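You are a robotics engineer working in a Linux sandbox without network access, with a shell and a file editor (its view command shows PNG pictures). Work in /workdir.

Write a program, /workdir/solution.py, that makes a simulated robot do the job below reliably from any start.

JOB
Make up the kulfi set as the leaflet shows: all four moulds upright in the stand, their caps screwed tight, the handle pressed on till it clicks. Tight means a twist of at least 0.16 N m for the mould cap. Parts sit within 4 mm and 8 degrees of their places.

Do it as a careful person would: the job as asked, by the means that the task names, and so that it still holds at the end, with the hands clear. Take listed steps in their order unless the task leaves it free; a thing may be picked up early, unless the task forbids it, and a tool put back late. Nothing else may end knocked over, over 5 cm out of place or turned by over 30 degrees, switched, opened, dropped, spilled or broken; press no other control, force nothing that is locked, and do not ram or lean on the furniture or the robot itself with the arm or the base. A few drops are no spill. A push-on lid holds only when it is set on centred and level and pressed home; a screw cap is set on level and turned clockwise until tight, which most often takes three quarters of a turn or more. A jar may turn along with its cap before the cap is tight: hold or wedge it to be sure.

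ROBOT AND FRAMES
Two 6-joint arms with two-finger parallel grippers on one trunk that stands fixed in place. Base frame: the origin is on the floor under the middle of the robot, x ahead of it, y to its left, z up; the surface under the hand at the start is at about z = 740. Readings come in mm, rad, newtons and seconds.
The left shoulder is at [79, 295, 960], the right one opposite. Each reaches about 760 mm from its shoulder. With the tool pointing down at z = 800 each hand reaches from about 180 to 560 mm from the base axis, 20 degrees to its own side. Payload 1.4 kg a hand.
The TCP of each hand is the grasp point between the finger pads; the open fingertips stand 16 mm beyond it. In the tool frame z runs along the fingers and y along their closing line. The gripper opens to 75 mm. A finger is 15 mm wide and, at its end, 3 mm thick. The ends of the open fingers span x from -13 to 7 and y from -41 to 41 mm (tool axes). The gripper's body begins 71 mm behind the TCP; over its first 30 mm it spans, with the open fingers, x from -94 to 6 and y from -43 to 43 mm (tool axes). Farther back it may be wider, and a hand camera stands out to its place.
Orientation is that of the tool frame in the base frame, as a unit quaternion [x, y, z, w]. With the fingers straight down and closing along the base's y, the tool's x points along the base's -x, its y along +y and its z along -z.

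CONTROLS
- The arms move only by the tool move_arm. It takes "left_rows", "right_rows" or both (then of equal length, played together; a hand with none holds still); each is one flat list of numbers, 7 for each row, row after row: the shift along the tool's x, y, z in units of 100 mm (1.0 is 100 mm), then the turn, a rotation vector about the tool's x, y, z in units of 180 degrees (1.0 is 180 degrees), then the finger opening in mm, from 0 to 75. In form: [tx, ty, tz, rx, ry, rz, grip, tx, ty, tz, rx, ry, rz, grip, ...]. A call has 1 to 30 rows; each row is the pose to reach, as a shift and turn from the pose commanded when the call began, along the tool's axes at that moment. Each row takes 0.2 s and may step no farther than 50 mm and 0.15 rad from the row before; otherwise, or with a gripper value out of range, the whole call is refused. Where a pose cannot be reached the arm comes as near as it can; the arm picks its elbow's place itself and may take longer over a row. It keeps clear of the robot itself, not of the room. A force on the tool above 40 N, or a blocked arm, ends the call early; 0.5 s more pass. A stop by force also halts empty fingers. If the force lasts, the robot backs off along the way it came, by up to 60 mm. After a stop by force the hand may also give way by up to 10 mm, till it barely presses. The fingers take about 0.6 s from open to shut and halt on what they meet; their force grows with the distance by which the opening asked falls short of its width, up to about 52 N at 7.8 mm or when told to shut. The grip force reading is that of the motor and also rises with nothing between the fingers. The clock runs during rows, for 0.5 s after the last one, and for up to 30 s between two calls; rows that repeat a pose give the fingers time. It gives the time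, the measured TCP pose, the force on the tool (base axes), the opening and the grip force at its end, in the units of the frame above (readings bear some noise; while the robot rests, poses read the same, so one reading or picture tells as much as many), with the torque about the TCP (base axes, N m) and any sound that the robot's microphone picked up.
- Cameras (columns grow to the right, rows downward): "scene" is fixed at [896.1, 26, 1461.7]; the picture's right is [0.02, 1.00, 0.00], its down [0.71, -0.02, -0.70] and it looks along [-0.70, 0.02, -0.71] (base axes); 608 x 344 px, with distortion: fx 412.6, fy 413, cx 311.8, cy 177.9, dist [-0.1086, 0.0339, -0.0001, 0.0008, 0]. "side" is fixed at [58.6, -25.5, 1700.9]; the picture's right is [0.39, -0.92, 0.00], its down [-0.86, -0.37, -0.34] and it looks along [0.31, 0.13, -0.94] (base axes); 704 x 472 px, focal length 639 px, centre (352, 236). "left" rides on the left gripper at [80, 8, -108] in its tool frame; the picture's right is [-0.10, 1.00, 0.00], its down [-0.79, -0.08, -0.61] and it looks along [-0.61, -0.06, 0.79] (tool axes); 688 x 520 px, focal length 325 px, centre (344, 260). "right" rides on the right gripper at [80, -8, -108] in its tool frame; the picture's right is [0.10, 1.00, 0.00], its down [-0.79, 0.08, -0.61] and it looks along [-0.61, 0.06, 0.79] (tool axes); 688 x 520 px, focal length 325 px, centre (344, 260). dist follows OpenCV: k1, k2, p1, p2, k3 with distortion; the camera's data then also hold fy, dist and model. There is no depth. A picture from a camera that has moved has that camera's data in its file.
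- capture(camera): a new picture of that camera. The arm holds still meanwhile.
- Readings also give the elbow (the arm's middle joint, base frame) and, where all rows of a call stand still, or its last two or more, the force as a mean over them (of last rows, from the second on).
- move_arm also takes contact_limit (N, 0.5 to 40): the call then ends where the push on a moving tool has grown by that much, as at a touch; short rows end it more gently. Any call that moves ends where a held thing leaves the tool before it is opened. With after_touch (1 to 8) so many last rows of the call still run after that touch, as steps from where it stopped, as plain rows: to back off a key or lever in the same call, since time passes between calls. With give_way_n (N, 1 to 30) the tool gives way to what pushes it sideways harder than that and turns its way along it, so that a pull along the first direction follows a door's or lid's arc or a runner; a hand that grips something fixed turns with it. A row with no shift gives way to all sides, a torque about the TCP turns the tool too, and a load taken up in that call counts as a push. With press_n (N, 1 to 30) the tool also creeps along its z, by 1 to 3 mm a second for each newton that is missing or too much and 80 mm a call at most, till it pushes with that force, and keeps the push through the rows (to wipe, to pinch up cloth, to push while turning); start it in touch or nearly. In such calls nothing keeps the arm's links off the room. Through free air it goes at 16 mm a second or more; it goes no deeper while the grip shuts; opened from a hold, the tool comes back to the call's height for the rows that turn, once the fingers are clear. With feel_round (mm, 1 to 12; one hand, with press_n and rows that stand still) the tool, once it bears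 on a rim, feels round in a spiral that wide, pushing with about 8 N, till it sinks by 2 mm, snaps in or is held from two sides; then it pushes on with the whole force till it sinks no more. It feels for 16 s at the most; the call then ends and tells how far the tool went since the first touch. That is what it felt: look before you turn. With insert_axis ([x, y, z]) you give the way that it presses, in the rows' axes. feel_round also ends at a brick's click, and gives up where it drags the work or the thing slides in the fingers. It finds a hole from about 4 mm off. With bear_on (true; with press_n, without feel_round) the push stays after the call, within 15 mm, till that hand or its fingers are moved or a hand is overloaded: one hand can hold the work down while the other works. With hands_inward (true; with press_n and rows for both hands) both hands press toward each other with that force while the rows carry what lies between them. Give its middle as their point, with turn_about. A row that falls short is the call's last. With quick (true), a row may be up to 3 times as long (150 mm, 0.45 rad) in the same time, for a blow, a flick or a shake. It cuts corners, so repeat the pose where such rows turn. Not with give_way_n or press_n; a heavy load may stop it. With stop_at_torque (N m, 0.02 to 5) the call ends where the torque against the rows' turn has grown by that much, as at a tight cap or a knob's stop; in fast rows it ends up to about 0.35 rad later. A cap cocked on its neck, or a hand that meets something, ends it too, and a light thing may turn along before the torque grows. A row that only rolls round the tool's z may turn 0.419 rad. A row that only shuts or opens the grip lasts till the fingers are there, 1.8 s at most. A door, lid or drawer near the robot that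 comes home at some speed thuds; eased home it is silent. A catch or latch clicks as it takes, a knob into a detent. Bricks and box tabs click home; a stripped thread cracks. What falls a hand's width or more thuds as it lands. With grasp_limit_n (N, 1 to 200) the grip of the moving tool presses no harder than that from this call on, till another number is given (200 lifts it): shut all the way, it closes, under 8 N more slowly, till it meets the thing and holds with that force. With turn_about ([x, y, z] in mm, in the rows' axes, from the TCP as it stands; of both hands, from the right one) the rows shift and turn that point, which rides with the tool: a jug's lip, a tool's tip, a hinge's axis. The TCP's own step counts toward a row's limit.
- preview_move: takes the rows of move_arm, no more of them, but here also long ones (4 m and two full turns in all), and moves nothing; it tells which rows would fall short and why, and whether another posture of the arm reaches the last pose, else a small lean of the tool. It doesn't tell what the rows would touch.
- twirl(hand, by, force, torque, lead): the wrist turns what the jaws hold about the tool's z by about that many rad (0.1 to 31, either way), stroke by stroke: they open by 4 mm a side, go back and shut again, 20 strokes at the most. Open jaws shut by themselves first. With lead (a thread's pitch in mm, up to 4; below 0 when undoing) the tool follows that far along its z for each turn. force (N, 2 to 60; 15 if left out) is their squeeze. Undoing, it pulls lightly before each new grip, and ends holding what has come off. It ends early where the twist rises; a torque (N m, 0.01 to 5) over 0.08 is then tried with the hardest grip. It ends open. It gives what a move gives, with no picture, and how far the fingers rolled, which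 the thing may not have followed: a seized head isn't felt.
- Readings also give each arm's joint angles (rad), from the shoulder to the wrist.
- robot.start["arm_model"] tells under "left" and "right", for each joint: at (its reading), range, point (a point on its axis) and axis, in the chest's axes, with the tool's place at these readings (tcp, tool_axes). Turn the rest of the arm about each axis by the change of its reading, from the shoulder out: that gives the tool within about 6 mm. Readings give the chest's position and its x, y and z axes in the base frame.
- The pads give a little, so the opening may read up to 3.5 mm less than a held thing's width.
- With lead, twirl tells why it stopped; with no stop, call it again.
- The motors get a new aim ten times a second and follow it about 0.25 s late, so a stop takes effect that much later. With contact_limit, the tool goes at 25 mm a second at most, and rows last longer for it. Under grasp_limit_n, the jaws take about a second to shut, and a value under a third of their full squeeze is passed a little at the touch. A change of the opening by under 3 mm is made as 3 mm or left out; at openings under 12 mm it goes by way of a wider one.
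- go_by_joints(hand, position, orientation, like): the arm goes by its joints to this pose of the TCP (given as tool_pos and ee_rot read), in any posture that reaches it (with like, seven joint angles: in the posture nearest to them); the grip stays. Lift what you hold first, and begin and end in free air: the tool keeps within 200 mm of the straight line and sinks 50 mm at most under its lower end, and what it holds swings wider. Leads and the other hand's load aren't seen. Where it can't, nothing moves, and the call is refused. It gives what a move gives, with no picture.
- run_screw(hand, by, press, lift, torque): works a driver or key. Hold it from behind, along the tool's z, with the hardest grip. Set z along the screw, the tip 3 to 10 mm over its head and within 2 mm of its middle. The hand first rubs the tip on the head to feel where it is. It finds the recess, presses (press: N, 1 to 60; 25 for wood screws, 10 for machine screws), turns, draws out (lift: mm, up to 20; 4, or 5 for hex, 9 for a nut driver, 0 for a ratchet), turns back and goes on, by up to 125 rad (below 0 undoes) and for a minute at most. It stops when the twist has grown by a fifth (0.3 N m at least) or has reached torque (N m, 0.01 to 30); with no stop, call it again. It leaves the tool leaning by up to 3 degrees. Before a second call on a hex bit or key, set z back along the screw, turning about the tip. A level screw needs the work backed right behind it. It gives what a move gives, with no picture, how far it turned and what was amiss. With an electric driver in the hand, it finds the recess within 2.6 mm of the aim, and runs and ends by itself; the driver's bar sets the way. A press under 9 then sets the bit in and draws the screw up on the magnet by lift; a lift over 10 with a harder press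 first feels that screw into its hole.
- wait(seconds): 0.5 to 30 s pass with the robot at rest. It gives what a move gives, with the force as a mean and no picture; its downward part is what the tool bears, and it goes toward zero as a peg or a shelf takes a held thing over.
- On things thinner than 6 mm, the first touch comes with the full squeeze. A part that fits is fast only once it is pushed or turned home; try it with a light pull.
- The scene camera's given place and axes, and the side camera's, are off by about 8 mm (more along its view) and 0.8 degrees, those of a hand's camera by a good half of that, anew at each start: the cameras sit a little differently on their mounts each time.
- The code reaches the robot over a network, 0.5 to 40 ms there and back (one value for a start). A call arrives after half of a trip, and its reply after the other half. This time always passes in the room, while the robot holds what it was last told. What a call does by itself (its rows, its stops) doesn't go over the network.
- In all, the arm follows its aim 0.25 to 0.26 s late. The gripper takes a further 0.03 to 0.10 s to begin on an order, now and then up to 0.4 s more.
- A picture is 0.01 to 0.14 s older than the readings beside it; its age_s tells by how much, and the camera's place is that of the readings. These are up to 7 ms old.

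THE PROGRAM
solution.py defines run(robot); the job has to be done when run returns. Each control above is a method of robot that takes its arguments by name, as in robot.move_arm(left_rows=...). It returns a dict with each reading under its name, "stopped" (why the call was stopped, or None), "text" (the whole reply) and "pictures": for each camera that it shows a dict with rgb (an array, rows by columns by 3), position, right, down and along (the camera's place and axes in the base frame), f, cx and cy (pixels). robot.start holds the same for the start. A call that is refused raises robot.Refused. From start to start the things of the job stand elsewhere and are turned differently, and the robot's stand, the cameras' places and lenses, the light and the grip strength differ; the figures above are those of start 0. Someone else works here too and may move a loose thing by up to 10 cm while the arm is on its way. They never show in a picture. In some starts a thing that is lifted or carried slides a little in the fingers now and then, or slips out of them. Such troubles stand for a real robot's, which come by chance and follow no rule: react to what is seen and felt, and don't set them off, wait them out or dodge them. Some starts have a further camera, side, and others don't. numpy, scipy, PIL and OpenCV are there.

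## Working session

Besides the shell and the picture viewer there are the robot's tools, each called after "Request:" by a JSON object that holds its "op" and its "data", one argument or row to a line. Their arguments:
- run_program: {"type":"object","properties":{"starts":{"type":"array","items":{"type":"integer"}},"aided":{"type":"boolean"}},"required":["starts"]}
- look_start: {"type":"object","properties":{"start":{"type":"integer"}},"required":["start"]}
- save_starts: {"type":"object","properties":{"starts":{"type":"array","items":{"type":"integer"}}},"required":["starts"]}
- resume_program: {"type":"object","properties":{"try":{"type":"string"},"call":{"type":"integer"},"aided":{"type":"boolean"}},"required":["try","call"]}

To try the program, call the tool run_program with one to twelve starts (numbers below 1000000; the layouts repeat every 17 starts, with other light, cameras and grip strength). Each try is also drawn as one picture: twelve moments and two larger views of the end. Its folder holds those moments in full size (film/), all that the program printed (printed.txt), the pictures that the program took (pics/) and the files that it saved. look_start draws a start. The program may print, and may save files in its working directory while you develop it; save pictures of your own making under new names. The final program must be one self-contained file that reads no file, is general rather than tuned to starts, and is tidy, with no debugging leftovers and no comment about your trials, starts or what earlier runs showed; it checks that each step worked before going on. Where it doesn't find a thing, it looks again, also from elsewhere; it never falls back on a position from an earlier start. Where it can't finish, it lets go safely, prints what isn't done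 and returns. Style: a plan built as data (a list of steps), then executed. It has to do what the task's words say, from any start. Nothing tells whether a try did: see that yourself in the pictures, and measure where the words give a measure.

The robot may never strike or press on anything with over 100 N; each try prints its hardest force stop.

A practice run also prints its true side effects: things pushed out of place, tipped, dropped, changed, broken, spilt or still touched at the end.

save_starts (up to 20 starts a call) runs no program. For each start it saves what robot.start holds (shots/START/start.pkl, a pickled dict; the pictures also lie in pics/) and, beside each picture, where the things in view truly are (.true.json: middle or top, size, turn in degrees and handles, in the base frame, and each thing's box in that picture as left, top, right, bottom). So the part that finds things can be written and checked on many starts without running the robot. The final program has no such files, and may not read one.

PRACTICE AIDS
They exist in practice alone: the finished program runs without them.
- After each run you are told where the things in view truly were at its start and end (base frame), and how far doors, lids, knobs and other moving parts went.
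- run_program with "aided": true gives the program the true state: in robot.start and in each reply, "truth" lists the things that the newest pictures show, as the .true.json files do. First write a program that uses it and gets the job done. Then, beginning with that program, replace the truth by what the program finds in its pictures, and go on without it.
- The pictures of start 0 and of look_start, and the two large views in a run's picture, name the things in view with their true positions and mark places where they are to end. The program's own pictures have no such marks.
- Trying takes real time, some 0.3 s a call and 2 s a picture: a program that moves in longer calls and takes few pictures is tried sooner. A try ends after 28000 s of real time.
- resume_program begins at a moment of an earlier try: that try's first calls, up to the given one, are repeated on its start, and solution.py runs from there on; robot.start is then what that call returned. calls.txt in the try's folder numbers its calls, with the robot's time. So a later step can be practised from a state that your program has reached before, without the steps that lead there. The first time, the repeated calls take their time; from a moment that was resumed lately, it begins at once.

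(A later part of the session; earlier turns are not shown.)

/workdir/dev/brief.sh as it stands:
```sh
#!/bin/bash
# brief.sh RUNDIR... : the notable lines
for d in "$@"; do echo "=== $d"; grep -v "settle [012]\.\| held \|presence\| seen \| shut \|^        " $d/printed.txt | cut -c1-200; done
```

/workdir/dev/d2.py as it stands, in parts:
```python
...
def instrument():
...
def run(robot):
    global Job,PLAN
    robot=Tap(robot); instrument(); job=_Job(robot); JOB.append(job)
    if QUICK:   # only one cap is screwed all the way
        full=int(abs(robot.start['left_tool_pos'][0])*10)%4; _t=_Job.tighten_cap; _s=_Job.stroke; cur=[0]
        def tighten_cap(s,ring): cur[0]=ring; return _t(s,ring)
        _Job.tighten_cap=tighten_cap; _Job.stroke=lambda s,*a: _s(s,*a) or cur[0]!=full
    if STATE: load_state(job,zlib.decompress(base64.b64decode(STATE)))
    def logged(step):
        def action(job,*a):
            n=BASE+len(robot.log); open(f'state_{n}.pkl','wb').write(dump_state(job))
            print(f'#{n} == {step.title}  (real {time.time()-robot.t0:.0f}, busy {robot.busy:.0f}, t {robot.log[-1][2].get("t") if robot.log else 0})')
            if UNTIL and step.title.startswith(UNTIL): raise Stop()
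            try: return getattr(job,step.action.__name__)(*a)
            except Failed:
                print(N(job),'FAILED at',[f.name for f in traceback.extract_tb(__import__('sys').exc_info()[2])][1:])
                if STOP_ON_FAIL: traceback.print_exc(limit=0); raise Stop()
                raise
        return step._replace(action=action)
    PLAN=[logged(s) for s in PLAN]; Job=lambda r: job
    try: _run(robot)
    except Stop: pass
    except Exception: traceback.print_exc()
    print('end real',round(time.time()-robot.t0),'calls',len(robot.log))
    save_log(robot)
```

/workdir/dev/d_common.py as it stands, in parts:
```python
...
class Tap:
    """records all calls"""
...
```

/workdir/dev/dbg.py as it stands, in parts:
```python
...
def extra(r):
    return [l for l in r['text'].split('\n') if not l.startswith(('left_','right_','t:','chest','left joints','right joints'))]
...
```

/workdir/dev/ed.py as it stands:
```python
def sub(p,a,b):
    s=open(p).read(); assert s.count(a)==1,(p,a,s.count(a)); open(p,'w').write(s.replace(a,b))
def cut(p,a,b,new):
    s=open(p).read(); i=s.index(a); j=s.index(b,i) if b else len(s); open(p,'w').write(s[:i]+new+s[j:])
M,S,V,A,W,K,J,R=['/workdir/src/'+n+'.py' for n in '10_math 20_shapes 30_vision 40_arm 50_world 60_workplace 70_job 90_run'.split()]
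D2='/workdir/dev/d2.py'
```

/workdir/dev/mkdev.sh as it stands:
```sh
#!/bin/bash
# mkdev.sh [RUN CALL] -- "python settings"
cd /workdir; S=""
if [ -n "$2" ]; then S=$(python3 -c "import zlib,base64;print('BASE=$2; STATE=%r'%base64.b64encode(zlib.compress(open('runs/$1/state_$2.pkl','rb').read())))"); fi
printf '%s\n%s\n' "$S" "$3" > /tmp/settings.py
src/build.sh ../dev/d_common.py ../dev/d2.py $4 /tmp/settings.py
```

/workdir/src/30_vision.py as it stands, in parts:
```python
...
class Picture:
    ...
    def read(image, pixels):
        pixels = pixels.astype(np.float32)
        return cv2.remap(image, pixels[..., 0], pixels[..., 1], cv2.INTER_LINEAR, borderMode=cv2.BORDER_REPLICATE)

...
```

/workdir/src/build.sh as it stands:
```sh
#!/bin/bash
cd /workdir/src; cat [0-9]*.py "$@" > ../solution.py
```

```bash
cd /workdir && grep -n -B8 -A22 "FAILED" runs/036_start37/printed.txt | cut -c1-330; echo ------; grep -n -B8 -A22 "FAILED" runs/036_start38/printed.txt | cut -c1-330; echo -----;  grep -n -B8 -A12 "FAILED" runs/036_start36/printed.txt | cut -c1-330
```

```text
81-     #165 sunk 39.9 2 F [-0.9  1.1  3.7] tilt 0.7
82-       presence mould 0.9335647
83-#169 == stand mould 4 upright  (real 391, busy 358, t None)
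84-     #172 seen mould [432.3 297.3 769.1] tilt 83.0 dir 0 | true [433.0, 295.0, 769.0] tilt 83 off [-0.7  2.3  0.1]
85-     #173 settle 1.4 [465.8 297.5 801.2] trim [0. 0. 0. 0. 0. 0.]
86-     #174 settle 0.7 [465.8 297.5 779.2] trim [0. 0. 0. 0. 0. 0.]
87-     #175 shut mould left 40.8 32.8 [465.6 296.9 779.1] z [ -0.1   0.1 -90. ]
88-    >> 176 stopped in row 4 (left hand): the held thing left the tool; the commanded pose is now the measured one
89:#176 FAILED at ['seat_mould', 'bring', 'fetch', '<genexpr>', 'bring_nearer', 'set_aside', 'lift', 'line', 'play', 'send']
90-Could not stand mould 4 upright: the left arm stopped: stopped in row 4 (left hand): the held thing left the tool; the commanded pose is now the measured one.
91-#181 == find the parts  (real 412, busy 376, t 397.8)
92-       presence handle 0.07862364
93-       presence cap 5.8453228e-05
94-       presence cap 0.0
95-       presence cap 0.0
96-       presence cap 0.0
97-       presence mould 1.0
98-       presence mould 0.9768222
99-       presence mould 0.0
100-       presence mould 0.95899093
101-     #194 fitted [('mould', 3), ('mould', 2), ('mould', 0)]
102-        stand [391.9   1.2 780. ] tilt 0.0 dir -97 | true [393.0, 0.0, 779.0] tilt 0 off [-1.1  1.2  1. ]
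103-        cap [ 325.  -200.8  759. ] tilt 0.0 dir -96 | true [326.0, -200.0, 760.0] tilt 0 off [-1.  -0.8 -1. ]
104-        cap [282.6 -95.7 759.1] tilt 0.0 dir 37 | true [284.0, -95.0, 760.0] tilt 0 off [-1.4 -0.7 -0.9]
105-        cap [255.3  38.9 759.8] tilt 0.0 dir 3 | true [256.0, 38.0, 760.0] tilt 0 off [-0.7  0.9 -0.2]
106-        cap [ 509.6 -227.8  748.2] tilt 0.0 dir -137 | true [506.0, -228.0, 755.0] tilt 18 off [ 3.6  0.2 -6.8]
107-        handle [ 445.4 -194.5  763.1] tilt 87.3 dir 1 | true [445.0, -194.0, 764.0] tilt 87 off [ 0.4 -0.5 -0.9]
108-        mould [442.1 296.1 767.6] tilt 83.0 dir -1 | true [439.0, 295.0, 769.0] tilt 83 off [ 3.1  1.1 -1.4]
109-#194 == stand mould 4 upright  (real 432, busy 392, t None)
110-     #197 seen mould [438.4 296.1 769.2] tilt 83.0 dir -0 | true [439.0, 295.0, 769.0] tilt 83 off [-0.6  1.1  0.2]
111-     #198 settle 1.2 [471.9 295.9 801.3] trim [0. 0. 0. 0. 0. 0.]
------
69-     #141 held mould [397.5 295.3 801. ] tilt 82.8 dir 0 | true [396.0, 294.0, 800.0] tilt 83 off [1.5 1.3 1. ] in tool [33.5 -0.3 -0.1] [-56.4   0.8   9.9]
70-     #144 settle 0.8 [431.  296.2 789.9] trim [-2.1 -5.1  1.2 -1.9  1.3  2. ]
71-     #149 seen mould [396.4 296.2 768.9] tilt 83.0 dir 0 | true [395.0, 295.0, 768.0] tilt 83 off [1.4 1.2 0.9]
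72-     #151 seen mould [394.4 297.5 768.9] tilt 83.0 dir 0 | true [395.0, 295.0, 768.0] tilt 83 off [-0.6  2.5  0.9]
73-     #152 settle 0.8 [431.8 297.7 800.8] trim [0. 0. 0. 0. 0. 0.]
74-     #153 settle 0.9 [428.7 297.7 779. ] trim [0. 0. 0. 0. 0. 0.]
75-     #154 shut mould left 40.7 33.3 [428.1 297.2 778.1] z [-12.4  -0.1 -89.1]
76-    >> 155 stopped in row 4 (left hand): the held thing left the tool; the commanded pose is now the measured one
77:#155 FAILED at ['seat_mould', 'bring', 'fetch', 'lift', 'line', 'play', 'send']
78-Could not stand mould 3 upright: the left arm stopped: stopped in row 4 (left hand): the held thing left the tool; the commanded pose is now the measured one.
79-#160 == find the parts  (real 351, busy 317, t 354.4)
80-       presence handle 0.17358123
81-       presence cap 0.0
82-       presence cap 0.089230135
83-       presence cap 0.18261917
84-       presence cap 0.0
85-       presence mould 0.95147705
86-       presence mould 0.0
87-       presence mould 0.039725833
88-       presence mould 0.9843036
89-     #173 fitted [('mould', 3), ('mould', 0)]
90-        stand [387.6  10.2 779.3] tilt 0.1 dir 70 | true [388.0, 10.0, 779.0] tilt 0 off [-0.4  0.2  0.3]
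91-        cap [ 378.9 -203.2  759.2] tilt 0.0 dir -44 | true [379.0, -203.0, 760.0] tilt 0 off [-0.1 -0.2 -0.8]
92-        cap [357.8 155.7 760. ] tilt 0.0 dir 36 | true [358.0, 155.0, 760.0] tilt 0 off [-0.2  0.7  0. ]
93-        cap [ 528.4 -223.6  754.7] tilt 21.6 dir -89 | true [527.0, -224.0, 757.0] tilt 24 off [ 1.4  0.4 -2.3]
94-        cap [ 598.1 -160.9  759.4] tilt 0.1 dir -9 | true [598.0, -162.0, 760.0] tilt 0 off [ 0.1  1.1 -0.6]
95-        handle [454.3 237.5 763.3] tilt 87.2 dir -169 | true [453.0, 237.0, 764.0] tilt 87 off [ 1.3  0.5 -0.7]
96-        mould [413.2 295.3 767.7] tilt 83.0 dir -0 | true [410.0, 294.0, 769.0] tilt 83 off [ 3.2  1.3 -1.3]
97-        mould [536.  295.6 767.7] tilt 83.0 dir -0 | true [533.0, 295.0, 769.0] tilt 83 off [ 3.   0.6 -1.3]
98-#173 == stand mould 3 upright  (real 374, busy 335, t None)
99-     #176 seen mould [409.5 295.7 768.9] tilt 83.0 dir -0 | true [410.0, 294.0, 769.0] tilt 83 off [-0.5  1.7 -0.1]
-----
188-     #368 settle 1.4 [419.  -12.9 876.4] trim [0. 0. 0. 0. 0. 0.]
189-     #369 settle 0.8 [422.2 -27.3 860.1] trim [0. 0. 0. 0. 0. 0.]
190-     #433 tight left 64 twists 12 8 12 10 9 6 11 6 8 7 5 4 10 8 11 6 12 8 6 9 10 6 10 8 11 12 8 6 8 10 8 6 21 24 20 28 29 34 0.44 -0.25
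191-     #439 seen stand [386.3   8.6 781. ] tilt 0.1 dir 22 | true [389.0, 7.0, 779.0] tilt 0 off [-2.7  1.6  2. ]
192-#439 == set the handle on  (real 1072, busy 1007, t None)
193-     #442 seen handle [ 358.5 -271.9  757.5] tilt 100.6 dir -84 | true [362.0, -272.0, 757.0] tilt 96 off [-3.5  0.1  0.5]
194-     #443 settle 0.1 [ 362.8 -320.9  775.4] trim [0. 0. 0. 0. 0. 0.]
195-     #446 settle 4.6 [ 362.5 -310.3  756.1] trim [ 14.9  22.1   9.1 -23.   -4.2   4.3]
196:#446 FAILED at ['set_handle', 'bring', 'fetch', 'take', 'come_down']
197-Could not set the handle on: the fingers came down on something.
198-#449 == find the parts  (real 1093, busy 1027, t 933.8)
199-       presence handle 0.01595767
200-       presence cap 1.0
201-       presence cap 1.0
202-       presence cap 1.0
203-       presence cap 0.9990325
204-     #463 fitted [('cap', 3), ('cap', 2), ('cap', 1), ('cap', 0), ('mould', 3), ('mould', 2), ('mould', 1), ('mould', 0)]
205-        stand [387.3   7.4 779.4] tilt 0.1 dir -77 | true [389.0, 7.0, 779.0] tilt 0 off [-1.7  0.4  0.4]
206-        handle [ 360.  -274.6  757.1] tilt 99.6 dir -83 | true [362.0, -272.0, 757.0] tilt 96 off [-2.  -2.6  0.1]
207-#463 == set the handle on  (real 1113, busy 1045, t None)
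208-     #465 seen handle [ 360.5 -272.8  757.5] tilt 96.6 dir -83 | true [362.0, -272.0, 757.0] tilt 96 off [-1.5 -0.8  0.5]
```

```bash
cd /workdir && cat > /tmp/a.py <<'E'
exec(open('/workdir/dev/off.py').read())
for run,a,b in (('036_start37',173,183),('036_start38',152,162)):
    L=pickle.load(open(f'/workdir/runs/{run}/log.pkl','rb'))
    for i in range(a,b):
        n,k,r=L[i-1]
        if n=='capture': print(i,'capture'); continue
        print(i,n,[ (kk,len(v)//7) if kk.endswith('rows') else (kk,v) for kk,v in k.items() if kk in('left_rows','right_rows','hand','grasp_limit_n')],r['t'],r['left_tool_pos'],r['left_grip_width'],r['left_grasp_force'],r['left_ft_force'],r.get('heard'),[l for l in extra(r)])
E
python3 /tmp/a.py; grep -h "shut mould left\|shut mould right" runs/03[456]*/printed.txt | awk '{print $5}' | sort | uniq -c
```

```text
173 move_arm [('left_rows', 14)] 385.6 [469.5, 294.5, 801.1] 61.8 0.0 [-0.4, -0.3, 0.2] None []
174 move_arm [('left_rows', 14)] 388.9 [468.5, 294.6, 778.1] 61.8 0.1 [0.0, 0.0, 0.0] None []
175 move_arm [('left_rows', 3), ('grasp_limit_n', 35)] 390.9 [468.5, 294.7, 778.1] 40.8 32.8 [-0.3, 0.7, 0.5] None []
176 move_arm [('left_rows', 4)] 393.0 [467.1, 294.5, 827.2] 0.0 5.7 [-2.7, 0.6, 1.2] None ['stopped in row 4 (left hand): the held thing left the tool; the commanded pose is now the measured one']
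177 go_by_joints [('hand', 'right')] 393.7 [467.2, 294.4, 827.4] 0.0 5.6 [-0.9, 0.1, -0.3] None []
178 go_by_joints [('hand', 'left')] 394.4 [467.2, 294.4, 827.4] 0.0 5.4 [-1.0, 0.0, -0.4] None []
179 move_arm [('left_rows', 2)] 395.4 [467.2, 294.4, 827.4] 0.0 5.8 [-0.4, 0.1, -0.1] None []
180 move_arm [('left_rows', 3), ('grasp_limit_n', 200)] 396.7 [467.2, 294.4, 827.4] 30.0 0.1 [0.3, -0.3, 0.4] None []
181 move_arm [('left_rows', 3)] 397.8 [466.1, 295.4, 868.4] 30.0 0.0 [-8.7, 0.0, -1.1] None []
182 move_arm [('left_rows', 9)] 400.2 [318.2, 185.6, 958.7] 74.4 0.0 [2.1, -0.5, 1.1] None []
152 move_arm [('left_rows', 14)] 342.5 [432.2, 296.1, 801.4] 61.8 0.1 [-2.2, -0.6, 0.3] None []
153 move_arm [('left_rows', 14)] 345.8 [429.5, 295.4, 779.1] 61.8 0.0 [0.0, 0.0, -0.6] None []
154 move_arm [('left_rows', 3), ('grasp_limit_n', 35)] 347.7 [429.2, 295.7, 778.4] 40.7 33.3 [-0.8, 0.1, 0.0] None []
155 move_arm [('left_rows', 4)] 349.6 [435.2, 294.7, 822.9] 16.9 0.0 [-8.3, -0.3, -0.3] None ['stopped in row 4 (left hand): the held thing left the tool; the commanded pose is now the measured one']
156 go_by_joints [('hand', 'right')] 350.3 [435.2, 295.6, 823.2] 0.0 13.8 [0.2, -0.7, 0.1] None []
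157 go_by_joints [('hand', 'left')] 351.0 [435.2, 295.4, 823.1] 0.0 14.4 [0.4, 0.8, -0.1] None []
158 move_arm [('left_rows', 2)] 351.9 [435.1, 295.5, 823.1] 0.0 14.0 [0.6, -0.1, 0.5] None []
159 move_arm [('left_rows', 3), ('grasp_limit_n', 200)] 353.3 [435.1, 295.3, 823.1] 30.0 0.1 [-0.1, 0.7, -0.1] None []
160 move_arm [('left_rows', 3)] 354.4 [440.1, 295.3, 862.1] 30.0 0.1 [-2.3, 0.0, -1.5] None []
161 move_arm [('left_rows', 9)] 356.8 [379.1, 207.0, 938.3] 75.0 0.1 [2.8, 0.3, 1.2] None []
      1 36.5
      1 36.7
      2 36.8
      2 36.9
      4 37.1
      5 37.2
      1 37.3
      7 37.4
      1 37.6
      1 37.7
      1 37.8
      2 38.0
      2 38.2
      2 40.0
      7 40.5
      6 40.6
     20 40.7
     19 40.8
```

```bash
cd /workdir && for r in 036_start37 036_start38; do echo $r; grep " held \| shut " runs/$r/printed.txt | sed 's/\[[^]]*\] tilt.*in tool/ in tool/' | grep -v "shut cap right\|shut cap left" | cut -c1-120 | head -60; done
```

```text
036_start37
     #68 held cap  in tool [-1.3  0.  10.5] [  0.5   0.4 -57.3]
     #70 held cap  in tool [-1.2 -0.  10.3] [  0.1   0.  -57.3]
     #84 shut stand left 7.8 57.6 [412.6 106.5 812.7] z [ 16.    0.  -88.6]
     #97 shut mould left 40.8 32.7 [331.4 296.8 778.9] z [-31.   -0.  -84.5]
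     #99 held mould  in tool [30.4 -0.1 21.2] [-51.    0.  -26.1]
     #101 held mould  in tool [30.7  0.1 22.2] [-50.4  -0.3 -27.2]
     #119 shut mould left 40.8 32.5 [332.  372.2 779.2] z [-31.   -0.1 -84.5]
     #121 held mould  in tool [31.2 -0.2 21.5] [-51.    0.2 -26. ]
     #123 held mould  in tool [31.5 -0.2 21.5] [-50.9   0.2 -26.3]
     #140 shut mould left 40.8 33.2 [465.5 373.4 779.9] z [ -0.1  -0.  -90. ]
     #142 held mould  in tool [33.9 -0.4  9.8] [-56.9   0.5  -6.8]
     #144 held mould  in tool [33.7 -0.4  9.9] [-56.9   0.5  -6.9]
     #155 shut mould left 40.8 33.1 [332.7 296.1 779.4] z [-31.   -0.1 -84.5]
     #157 held mould  in tool [30.   0.  21.7] [-51.2  -0.2 -25.6]
     #159 held mould  in tool [29.  -0.  24.1] [-48.8  -0.1 -30. ]
     #175 shut mould left 40.8 32.8 [465.6 296.9 779.1] z [ -0.1   0.1 -90. ]
    >> 176 stopped in row 4 (left hand): the held thing left the tool; the commanded pose is now the measured one
Could not stand mould 4 upright: the left arm stopped: stopped in row 4 (left hand): the held thing left the tool; the c
     #200 shut mould left 40.8 31.9 [471.7 296.  779. ] z [ -0.1  -0.1 -90. ]
     #202 held mould  in tool [33.8  0.5  9.7] [-56.8  -0.9  -7.1]
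     #204 held mould  in tool [33.7  0.5  9.5] [-56.9  -0.9  -6.8]
     #215 shut mould left 40.8 32.5 [332.8 296.2 779. ] z [-30.8   0.1 -84.6]
     #217 held mould  in tool [30.5  0.2 21.2] [-51.4  -0.4 -25.3]
     #219 held mould  in tool [31.1  0.1 20.9] [-51.3  -0.4 -25.5]
     #237 held cap  in tool [ 0.2 -0.1  9.9] [  0.1   0.7 -57.3]
     #239 held cap  in tool [ 0.1 -0.1 10.4] [  0.5   0.2 -57.3]
     #244 held cap  in tool [ 0. -0. 10.] [  1.9  -0.1 -57.3]
     #256 held cap  in tool [ 0.  -0.1  9.7] [ -0.3  -0.5 -57.3]
     #258 held cap  in tool [-0.  -0.   9.9] [  0.2  -0.3 -57.3]
     #263 held cap  in tool [-0.3 -0.  10.1] [  0.3   0.3 -57.3]
     #275 held cap  in tool [-0.3  0.  10.4] [ -0.4   0.7 -57.3]
     #277 held cap  in tool [-0.3 -0.  10.7] [  0.4   0.2 -57.3]
     #282 held cap  in tool [-0.4  0.  10.6] [  0.    0.7 -57.3]
     #296 held cap  in tool [1.1 0.1 9.5] [  1.8   0.1 -57.3]
     #299 held cap  in tool [ 1.6 -0.1  9. ] [  1.8  -0.4 -57.3]
     #304 held cap  in tool [1.8 0.  9.3] [  1.5  -0.6 -57.3]
     #315 shut mould left 37.8 33.7 [428.7  39.7 825.7] z [-21.6 -79.3 -36.7]
     #403 shut mould left 37.2 32.7 [352.8  40.9 825.2] z [-22.9 -78.9 -36.8]
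     #427 shut mould right 37.2 31.9 [351.  -40.9 825.7] z [-20.5  79.5 -36.9]
     #451 shut mould right 36.9 30.8 [427.8 -41.8 824.7] z [-19.4  79.9 -36.6]
     #475 shut handle right 10.5 57.0 [ 441.5 -194.   770. ] z [ -0.1   0.1 -90. ]
     #477 held handle  in tool [-3.6 -0.   6.2] [-57.2   0.3  -2.3]
     #479 held handle  in tool [-3.7 -0.   6.1] [-57.2   0.2  -2.7]
     #490 shut handle right 24.6 57.0 [ 397.8 -144.5  770.9] z [-21.7 -10.1 -86.8]
     #492 held handle  in tool [34.7  0.2 16.9] [-54.9  -0.2 -16.5]
036_start38
     #69 held cap  in tool [0.3 0.3 9.9] [  0.2  -0.4 -57.3]
     #71 held cap  in tool [ 0.4  0.2 10. ] [  0.8   0.8 -57.3]
     #82 shut stand left 8.0 57.6 [512.6 105.2 813.8] z [ 30.8  -0.3 -84.6]
     #95 shut mould left 40.7 32.9 [431.5 296.6 779. ] z [-12.6   0.3 -89.1]
     #97 held mould  in tool [32.7  0.6 14.4] [-55.4  -0.7 -14.7]
     #99 held mould  in tool [32.7  0.6 14.8] [-55.3  -0.7 -15.1]
     #116 shut mould left 40.7 32.4 [433.  372.2 778.8] z [-12.4   0.3 -89.1]
     #118 held mould  in tool [34.   0.1 14.2] [-55.5   0.2 -14.4]
     #120 held mould  in tool [34.4  0.  14.8] [-55.    0.2 -16.2]
     #137 shut mould left 40.7 33.1 [566.1 374.1 779.5] z [ 26.5  -0.3 -86. ]
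     #139 held mould  in tool [33.5 -0.3 -0.4] [-56.4   0.8  10.3]
     #141 held mould  in tool [33.5 -0.3 -0.1] [-56.4   0.8   9.9]
     #154 shut mould left 40.7 33.3 [428.1 297.2 778.1] z [-12.4  -0.1 -89.1]
    >> 155 stopped in row 4 (left hand): the held thing left the tool; the commanded pose is now the measured one
Could not stand mould 3 upright: the left arm stopped: stopped in row 4 (left hand): the held thing left the tool; the c
     #180 shut mould left 40.7 31.5 [444.4 295.3 779.5] z [-12.7   0.1 -89.1]
     #182 held mould  in tool [33.5  0.5 14.8] [-55.4  -0.5 -14.6]
     #184 held mould  in tool [33.6  0.5 15.1] [-55.3  -0.4 -14.9]
     #201 shut mould left 40.7 33.7 [567.2 297.4 779. ] z [ 26.4  -0.2 -86. ]
     #203 held mould  in tool [33.9  0.1 -0.7] [-56.2   0.2  11.2]
     #205 held mould  in tool [34.3  0.  -0.6] [-56.4   0.1  10.3]
     #216 shut mould left 40.7 31.9 [427.9 295.7 778.6] z [-12.7   0.1 -89.1]
     #218 held mould  in tool [32.7  0.2 14.4] [-55.5  -0.1 -14.3]
     #220 held mould  in tool [32.8  0.1 14.7] [-55.5   0.1 -14.3]
     #238 held cap  in tool [-0.3  0.3  9.9] [ -0.7   0.5 -57.3]
     #240 held cap  in tool [-0.4  0.2 10.4] [  0.1   0.2 -57.3]
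     #246 held cap  in tool [-0.7  0.2 10.1] [ -1.    0.1 -57.3]
     #259 held cap  in tool [-0.7  0.1 10.8] [ -0.2   0.9 -57.3]
     #261 held cap  in tool [-0.8  0.1 11. ] [  0.5  -0.  -57.3]
     #267 held cap  in tool [-0.8  0.1 10.9] [ -0.1  -0.1 -57.3]
     #280 held cap  in tool [ 0.5  0.1 12.8] [ -1.9   0.1 -57.3]
     #282 held cap  in tool [ 0.6  0.  12.8] [ -1.5   0.2 -57.3]
     #287 held cap  in tool [ 0.4  0.1 13. ] [ -1.8  -0.2 -57.3]
     #298 held cap  in tool [-1.   0.1 10. ] [-28.   -0.1 -50. ]
     #300 held cap  in tool [-0.4  0.2  9.2] [-28.   -0.1 -50. ]
     #314 held cap  in tool [ 0.5  0.1 10.9] [ -0.6   0.8 -57.3]
     #316 held cap  in tool [ 0.6  0.1 11.1] [ -0.2   0.3 -57.3]
     #322 held cap  in tool [ 0.4  0.1 11.2] [ -0.2   0.  -57.3]
     #335 shut mould left 37.2 34.5 [422.6  52.2 825.6] z [-22.2 -79.1 -36.8]
     #357 shut mould left 37.4 31.5 [348.6  55.3 824.8] z [-12.4 -81.3 -36.6]
     #445 shut mould right 37.4 34.0 [348.3 -26.8 824.1] z [-20.7  79.5 -36.7]
     #469 shut mould right 36.9 33.4 [422.6 -27.4 824.4] z [-20.   79.7 -36.7]
     #490 shut handle left 10.8 58.1 [458.1 239.8 768.2] z [  0.4   0.1 -90. ]
     #492 held handle  in tool [4.1 0.2 7.9] [57.3  0.4  1.3]
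     #494 held handle  in tool [4.1 0.1 7.9] [57.3  0.3  1.3]
     #505 shut handle left 24.5 58.4 [381.5 239.8 771. ] z [-11.  -36.7 -81.4]
     #507 held handle  in tool [32.3 -0.1 25.1] [-51.2   0.4 -25.8]
```

```bash
cd /workdir && python3 - <<'E'
exec(open('dev/ed.py').read())
sub(D2,"""    robot=Tap(robot); instrument();""","""    global print
    import builtins; trace=open('trace.txt','w')
    def print(*a):
        builtins.print(*a,file=trace,flush=True)
        if a and str(a[0]).startswith(('Could not','Not done','The kulfi','end real')): builtins.print(str(' '.join(map(str,a)))[:200])
    robot=Tap(robot); instrument();""")
E
sed -i 's#\$d/printed.txt#$d/trace.txt#' dev/brief.sh
dev/mkdev.sh "" "" "VERBOSE=True; QUICK=True" && python3 -c "import solution"; nproc
```

```text
2
```

Request:
{"op": "run_program", "data": {
  "starts": [39,41,42,43,45,46,47,49,50],
  "aided": true
}}

```text
start 39: the program ran to its end; ended at 1053 s after 495 calls; force stops 0; side effects: none; picture: runs/037_start39/film.png
truly, at the start (base frame, mm): kulfi mould middle [398.0, 245.0, 768.0], turned -90.0 degrees; kulfi mould middle [398.0, 320.0, 768.0], turned -90.0 degrees; kulfi mould middle [533.0, 245.0, 768.0], turned -90.0 degrees; kulfi mould middle [533.0, 320.0, 768.0], turned -90.0 degrees; mould cap middle [359.0, 131.0, 760.0], turned 18.0 degrees; mould cap middle [499.0, -271.0, 759.0], turned 131.0 degrees; mould cap middle [581.0, -182.0, 760.0], turned 45.0 degrees; mould cap middle [584.0, -272.0, 758.0], turned -8.0 degrees; stand handle middle [417.0, -200.0, 763.0], turned -23.0 degrees
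truly, at the end (base frame, mm): kulfi mould middle [432.0, 43.0, 804.0], turned -90.0 degrees; kulfi mould middle [430.0, -32.0, 804.0], turned -105.0 degrees; kulfi mould middle [356.0, 46.0, 804.0], turned -165.0 degrees; kulfi mould middle [354.0, -30.0, 804.0], turned -153.0 degrees; mould cap middle [432.0, 43.0, 853.0], turned -167.0 degrees; mould cap middle [356.0, 46.0, 853.0], turned -29.0 degrees; mould cap middle [430.0, -32.0, 853.0], turned 178.0 degrees; mould cap middle [354.0, -30.0, 849.0], turned -52.0 degrees; stand handle middle [393.0, 6.0, 845.0], turned -143.0 degrees
The kulfi set is made up.
end real 1334 calls 495

start 41: the program ran to its end; ended at 1274 s after 699 calls; force stops 0; side effects: none; picture: runs/037_start41/film.png
truly, at the start (base frame, mm): kulfi mould middle [348.0, 195.0, 768.0], turned -90.0 degrees; kulfi mould middle [348.0, 270.0, 768.0], turned -90.0 degrees; kulfi mould middle [483.0, 195.0, 768.0], turned -90.0 degrees; kulfi mould middle [483.0, 270.0, 768.0], turned -90.0 degrees; mould cap middle [404.0, -281.0, 760.0], turned -155.0 degrees; mould cap middle [321.0, -294.0, 760.0], turned 134.0 degrees; mould cap middle [423.0, -169.0, 760.0], turned 65.0 degrees; mould cap middle [575.0, -265.0, 757.0], turned 47.0 degrees; stand handle middle [317.0, 14.0, 763.0], turned -99.0 degrees; green kit board middle [415.0, 5.0, 750.0], turned -90.0 degrees; kulfi stand middle [465.0, 5.0, 779.0], turned -90.0 degrees; kulfi set leaflet middle [715.0, 20.0, 873.0], turned -79.0 degrees
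truly, at the end (base frame, mm): kulfi mould middle [348.0, 195.0, 768.0], turned -90.0 degrees; kulfi mould middle [348.0, 270.0, 768.0], turned -90.0 degrees; kulfi mould middle [483.0, 195.0, 768.0], turned -90.0 degrees; kulfi mould middle [483.0, 270.0, 768.0], turned -90.0 degrees; mould cap middle [404.0, -281.0, 760.0], turned -155.0 degrees; mould cap middle [321.0, -294.0, 760.0], turned 134.0 degrees; mould cap middle [423.0, -169.0, 760.0], turned 65.0 degrees; mould cap middle [575.0, -265.0, 757.0], turned 47.0 degrees; stand handle middle [353.0, -164.0, 764.0], turned 3.0 degrees
Could not bring the stand within reach: the left arm stopped: stopped in row 6 (left hand): the held thing left the tool; the commanded pose is now the measured one.
Could not find the parts: the stand is not to be seen.
Could not find the parts: the stand is not to be seen.
Could not find the parts: the stand is not to be seen.
Could not find the parts: the stand is not to be seen.
Could not find the parts: the stand is not to be seen.
Could not find the parts: the stand is not to be seen.
Could not find the parts: the stand is not to be seen.
Could not find the parts: the stand is not to be seen.
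Could not find the parts: the stand is not to be seen.
Could not find the parts: the stand is not to be seen.
Could not find the parts: the stand is not to be seen.
Could not find the parts: the stand is not to be seen.
Could not find the parts: the stand is not to be seen.
Could not find the parts: the stand is not to be seen.
Could not find the parts: the stand is not to be seen.
Could not find the parts: the stand is not to be seen.
Could not find the parts: the stand is not to be seen.
Could not find the parts: the stand is not to be seen.
Could not find the parts: the stand is not to be seen.
Not done: find the parts; bring the stand within reach; stand mould 1 upright; stand mould 2 upright; stand mould 3 upright; stand mould 4 upright; set cap 1 on; set cap 2 on; set cap 3 on; set cap 4 
end real 1206 calls 699

start 42: the program ran to its end; ended at 974 s after 466 calls; force stops 0; side effects: none; picture: runs/037_start42/film.png
truly, at the start (base frame, mm): kulfi mould middle [298.0, 295.0, 768.0], turned -90.0 degrees; kulfi mould middle [298.0, 370.0, 768.0], turned -90.0 degrees; kulfi mould middle [433.0, 295.0, 768.0], turned -90.0 degrees; kulfi mould middle [433.0, 370.0, 768.0], turned -90.0 degrees; mould cap middle [405.0, -211.0, 760.0], turned 85.0 degrees; mould cap middle [263.0, -155.0, 760.0], turned -114.0 degrees; mould cap middle [433.0, -26.0, 760.0], turned -109.0 degrees; mould cap middle [437.0, -126.0, 760.0], turned -77.0 degrees; stand handle middle [348.0, -64.0, 763.0], turned -57.0 degrees; kulfi stand middle [415.0, 105.0, 779.0], turned -90.0 degrees; green kit board middle [365.0, 105.0, 750.0], turned -90.0 degrees; kulfi set leaflet middle [662.0, 71.0, 873.0], turned -90.0 degrees
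truly, at the end (base frame, mm): kulfi mould middle [436.0, -27.0, 804.0], turned -124.0 degrees; kulfi mould middle [432.0, 48.0, 804.0], turned -116.0 degrees; kulfi mould middle [360.0, -30.0, 804.0], turned -158.0 degrees; kulfi mould middle [357.0, 46.0, 804.0], turned 179.0 degrees; mould cap middle [357.0, 46.0, 849.0], turned -153.0 degrees; mould cap middle [360.0, -30.0, 853.0], turned 168.0 degrees; mould cap middle [432.0, 48.0, 853.0], turned 4.0 degrees; mould cap middle [436.0, -27.0, 853.0], turned 174.0 degrees; stand handle middle [396.0, 9.0, 845.0], turned 148.0 degrees; green kit board middle [365.0, 105.0, 750.0], turned -90.0 degrees
The kulfi set is made up.
end real 1290 calls 466

start 43: the program ran to its end; ended at 771 s after 351 calls; force stops 0; side effects: none; picture: runs/037_start43/film.png
truly, at the start (base frame, mm): kulfi mould middle [348.0, 295.0, 768.0], turned -90.0 degrees; kulfi mould middle [348.0, 370.0, 768.0], turned -90.0 degrees; kulfi mould middle [483.0, 295.0, 768.0], turned -90.0 degrees; kulfi mould middle [483.0, 370.0, 768.0], turned -90.0 degrees; mould cap middle [502.0, -45.0, 760.0], turned -50.0 degrees; mould cap middle [397.0, -27.0, 760.0], turned -112.0 degrees; mould cap middle [496.0, -223.0, 758.0], turned 63.0 degrees; mould cap middle [330.0, -155.0, 760.0], turned -174.0 degrees; stand handle middle [543.0, -124.0, 759.0], turned -78.0 degrees; green kit board middle [415.0, 105.0, 750.0], turned -90.0 degrees; kulfi stand middle [465.0, 105.0, 779.0], turned -90.0 degrees; kulfi set leaflet middle [685.0, 174.0, 873.0], turned -92.0 degrees
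truly, at the end (base frame, mm): kulfi mould middle [356.0, 295.0, 768.0], turned -90.0 degrees; kulfi mould middle [348.0, 370.0, 769.0], turned -90.0 degrees; kulfi mould middle [483.0, 295.0, 769.0], turned -90.0 degrees; kulfi mould middle [483.0, 370.0, 769.0], turned -90.0 degrees; mould cap middle [502.0, -45.0, 760.0], turned -50.0 degrees; mould cap middle [307.0, 125.0, 760.0], turned -162.0 degrees; mould cap middle [494.0, -221.0, 759.0], turned 66.0 degrees; mould cap middle [330.0, -155.0, 760.0], turned -174.0 degrees; stand handle middle [544.0, -124.0, 759.0], turned -78.0 degrees
Could not stand mould 1 upright: the mould does not go down into its cup.
Could not stand mould 1 upright: the mould does not enter its ring.
Could not stand mould 1 upright: the mould does not go down into its cup.
Could not stand mould 1 upright: the mould does not enter its ring.
Could not stand mould 1 upright: the mould does not enter its ring.
Could not stand mould 1 upright: the mould does not enter its ring.
Not done: stand mould 1 upright; stand mould 2 upright; stand mould 3 upright; stand mould 4 upright; set cap 1 on; set cap 2 on; set cap 3 on; set cap 4 on; screw cap 1 tight; screw cap 2 tight; scre
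end real 980 calls 351

start 45: the program ran to its end; ended at 983 s after 469 calls; force stops 0; side effects: none; picture: runs/037_start45/film.png
truly, at the start (base frame, mm): kulfi mould middle [348.0, 145.0, 768.0], turned -90.0 degrees; kulfi mould middle [348.0, 220.0, 768.0], turned -90.0 degrees; kulfi mould middle [483.0, 145.0, 768.0], turned -90.0 degrees; kulfi mould middle [483.0, 220.0, 768.0], turned -90.0 degrees; mould cap middle [382.0, -184.0, 760.0], turned -2.0 degrees; mould cap middle [494.0, -291.0, 760.0], turned -65.0 degrees; mould cap middle [317.0, -82.0, 760.0], turned -28.0 degrees; mould cap middle [340.0, -329.0, 760.0], turned -96.0 degrees; stand handle middle [421.0, -373.0, 757.0], turned 135.0 degrees; blue t-shirt middle [665.0, 549.0, 768.0], its own corners (two of the hem, then the upper outer ends) [[602.0, 567.0, 742.0], [631.0, 480.0, 742.0], [661.0, 453.0, 741.0], [621.0, 631.0, 741.0]], the middle of its top edge [765.0, 528.0, 742.0], 20% lying open
truly, at the end (base frame, mm): kulfi mould middle [429.0, 40.0, 804.0], turned -131.0 degrees; kulfi mould middle [428.0, -35.0, 804.0], turned -151.0 degrees; kulfi mould middle [352.0, 42.0, 804.0], turned -158.0 degrees; kulfi mould middle [352.0, -35.0, 804.0], turned -153.0 degrees; mould cap middle [352.0, -35.0, 853.0], turned -79.0 degrees; mould cap middle [352.0, 42.0, 853.0], turned -173.0 degrees; mould cap middle [429.0, 40.0, 849.0], turned -50.0 degrees; mould cap middle [428.0, -35.0, 853.0], turned 157.0 degrees; stand handle middle [390.0, 3.0, 845.0], turned -13.0 degrees
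The kulfi set is made up.
end real 1284 calls 469

start 46: the program ran to its end; ended at 1177 s after 537 calls; force stops 0; side effects: none; picture: runs/037_start46/film.png
truly, at the start (base frame, mm): kulfi mould middle [398.0, 195.0, 768.0], turned -90.0 degrees; kulfi mould middle [398.0, 270.0, 768.0], turned -90.0 degrees; kulfi mould middle [533.0, 195.0, 768.0], turned -90.0 degrees; kulfi mould middle [533.0, 270.0, 768.0], turned -90.0 degrees; mould cap middle [384.0, -128.0, 760.0], turned -42.0 degrees; mould cap middle [369.0, -305.0, 760.0], turned 53.0 degrees; mould cap middle [368.0, -43.0, 760.0], turned 28.0 degrees; mould cap middle [529.0, -231.0, 760.0], turned -69.0 degrees; stand handle middle [428.0, -233.0, 763.0], turned -80.0 degrees; green kit board middle [465.0, 5.0, 750.0], turned -90.0 degrees; kulfi stand middle [515.0, 5.0, 779.0], turned -90.0 degrees
truly, at the end (base frame, mm): kulfi mould middle [424.0, 51.0, 804.0], turned -158.0 degrees; kulfi mould middle [424.0, -25.0, 804.0], turned -104.0 degrees; kulfi mould middle [348.0, 52.0, 804.0], turned -174.0 degrees; kulfi mould middle [348.0, -24.0, 804.0], turned -173.0 degrees; mould cap middle [424.0, 51.0, 853.0], turned 151.0 degrees; mould cap middle [348.0, 52.0, 853.0], turned -179.0 degrees; mould cap middle [348.0, -24.0, 853.0], turned 11.0 degrees; mould cap middle [424.0, -25.0, 849.0], turned -49.0 degrees; stand handle middle [386.0, 13.0, 845.0], turned -140.0 degrees
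Could not bring the stand within reach: the cap is not where it was.
The kulfi set is made up.
end real 1461 calls 537

start 47: the program ran to its end; ended at 961 s after 449 calls; force stops 0; side effects: none; picture: runs/037_start47/film.png
truly, at the start (base frame, mm): kulfi mould middle [298.0, 195.0, 768.0], turned -90.0 degrees; kulfi mould middle [298.0, 270.0, 768.0], turned -90.0 degrees; kulfi mould middle [433.0, 195.0, 768.0], turned -90.0 degrees; kulfi mould middle [433.0, 270.0, 768.0], turned -90.0 degrees; mould cap middle [345.0, -321.0, 759.0], turned 83.0 degrees; mould cap middle [271.0, -46.0, 760.0], turned -27.0 degrees; mould cap middle [378.0, -134.0, 760.0], turned -124.0 degrees; mould cap middle [418.0, -248.0, 760.0], turned 5.0 degrees; stand handle middle [263.0, -215.0, 763.0], turned -143.0 degrees; green kit board middle [365.0, 5.0, 750.0], turned -90.0 degrees; kulfi stand middle [415.0, 5.0, 779.0], turned -90.0 degrees; kulfi set leaflet middle [643.0, 67.0, 873.0], turned -85.0 degrees
truly, at the end (base frame, mm): kulfi mould middle [442.0, 45.0, 804.0], turned -112.0 degrees; kulfi mould middle [445.0, -31.0, 804.0], turned -121.0 degrees; kulfi mould middle [366.0, 42.0, 804.0], turned -150.0 degrees; kulfi mould middle [369.0, -35.0, 804.0], turned -161.0 degrees; mould cap middle [445.0, -31.0, 853.0], turned 36.0 degrees; mould cap middle [442.0, 45.0, 853.0], turned 65.0 degrees; mould cap middle [366.0, 42.0, 853.0], turned 131.0 degrees; mould cap middle [369.0, -35.0, 849.0], turned 155.0 degrees; stand handle middle [406.0, 5.0, 845.0], turned -123.0 degrees
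The kulfi set is made up.
end real 1194 calls 449

start 49: the program ran to its end; ended at 1078 s after 510 calls; force stops 0; side effects: none; picture: runs/037_start49/film.png
truly, at the start (base frame, mm): kulfi mould middle [348.0, 245.0, 768.0], turned -90.0 degrees; kulfi mould middle [348.0, 320.0, 768.0], turned -90.0 degrees; kulfi mould middle [483.0, 245.0, 768.0], turned -90.0 degrees; kulfi mould middle [483.0, 320.0, 768.0], turned -90.0 degrees; mould cap middle [359.0, -100.0, 760.0], turned 70.0 degrees; mould cap middle [465.0, -133.0, 760.0], turned 164.0 degrees; mould cap middle [344.0, -241.0, 760.0], turned -127.0 degrees; mould cap middle [461.0, -274.0, 757.0], turned 18.0 degrees; stand handle middle [323.0, -17.0, 763.0], turned 98.0 degrees; green kit board middle [415.0, 55.0, 750.0], turned -90.0 degrees; kulfi stand middle [465.0, 55.0, 779.0], turned -90.0 degrees; kulfi set leaflet middle [707.0, 14.0, 873.0], turned -96.0 degrees
truly, at the end (base frame, mm): kulfi mould middle [440.0, 45.0, 804.0], turned -118.0 degrees; kulfi mould middle [441.0, -30.0, 804.0], turned -150.0 degrees; kulfi mould middle [364.0, 43.0, 804.0], turned -159.0 degrees; kulfi mould middle [366.0, -32.0, 804.0], turned -153.0 degrees; mould cap middle [440.0, 45.0, 853.0], turned 42.0 degrees; mould cap middle [364.0, 43.0, 853.0], turned 39.0 degrees; mould cap middle [366.0, -32.0, 849.0], turned 50.0 degrees; mould cap middle [441.0, -30.0, 853.0], turned -148.0 degrees; stand handle middle [403.0, 6.0, 845.0], turned 142.0 degrees
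The kulfi set is made up.
end real 1324 calls 510

start 50: the program ran to its end; ended at 1087 s after 504 calls; force stops 0; side effects: none; picture: runs/037_start50/film.png
truly, at the start (base frame, mm): kulfi mould middle [248.0, 145.0, 768.0], turned -90.0 degrees; kulfi mould middle [248.0, 220.0, 768.0], turned -90.0 degrees; kulfi mould middle [383.0, 145.0, 768.0], turned -90.0 degrees; kulfi mould middle [383.0, 220.0, 768.0], turned -90.0 degrees; mould cap middle [262.0, -322.0, 760.0], turned -94.0 degrees; mould cap middle [482.0, -354.0, 755.0], turned -81.0 degrees; mould cap middle [220.0, -176.0, 760.0], turned -82.0 degrees; mould cap middle [356.0, -355.0, 760.0], turned -134.0 degrees; stand handle middle [432.0, -209.0, 763.0], turned 6.0 degrees; kulfi stand middle [365.0, -45.0, 779.0], turned -90.0 degrees; green kit board middle [315.0, -45.0, 750.0], turned -90.0 degrees; kulfi set leaflet middle [614.0, -25.0, 873.0], turned -96.0 degrees
truly, at the end (base frame, mm): kulfi mould middle [422.0, 34.0, 804.0], turned -123.0 degrees; kulfi mould middle [419.0, -41.0, 804.0], turned -126.0 degrees; kulfi mould middle [343.0, -39.0, 804.0], turned 180.0 degrees; kulfi mould middle [346.0, 37.0, 804.0], turned -174.0 degrees; mould cap middle [422.0, 34.0, 853.0], turned -64.0 degrees; mould cap middle [419.0, -41.0, 853.0], turned -35.0 degrees; mould cap middle [343.0, -39.0, 849.0], turned 153.0 degrees; mould cap middle [346.0, 37.0, 853.0], turned -2.0 degrees; stand handle middle [382.0, -3.0, 845.0], turned -112.0 degrees; blue t-shirt middle [565.0, 549.0, 768.0], its own corners (two of the hem, then the upper outer ends) [[502.0, 567.0, 742.0], [531.0, 480.0, 742.0], [561.0, 453.0, 741.0], [521.0, 631.0, 741.0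]], the middle of its top edge [665.0, 528.0, 742.0], 20% lying open
The kulfi set is made up.
end real 1364 calls 504
```

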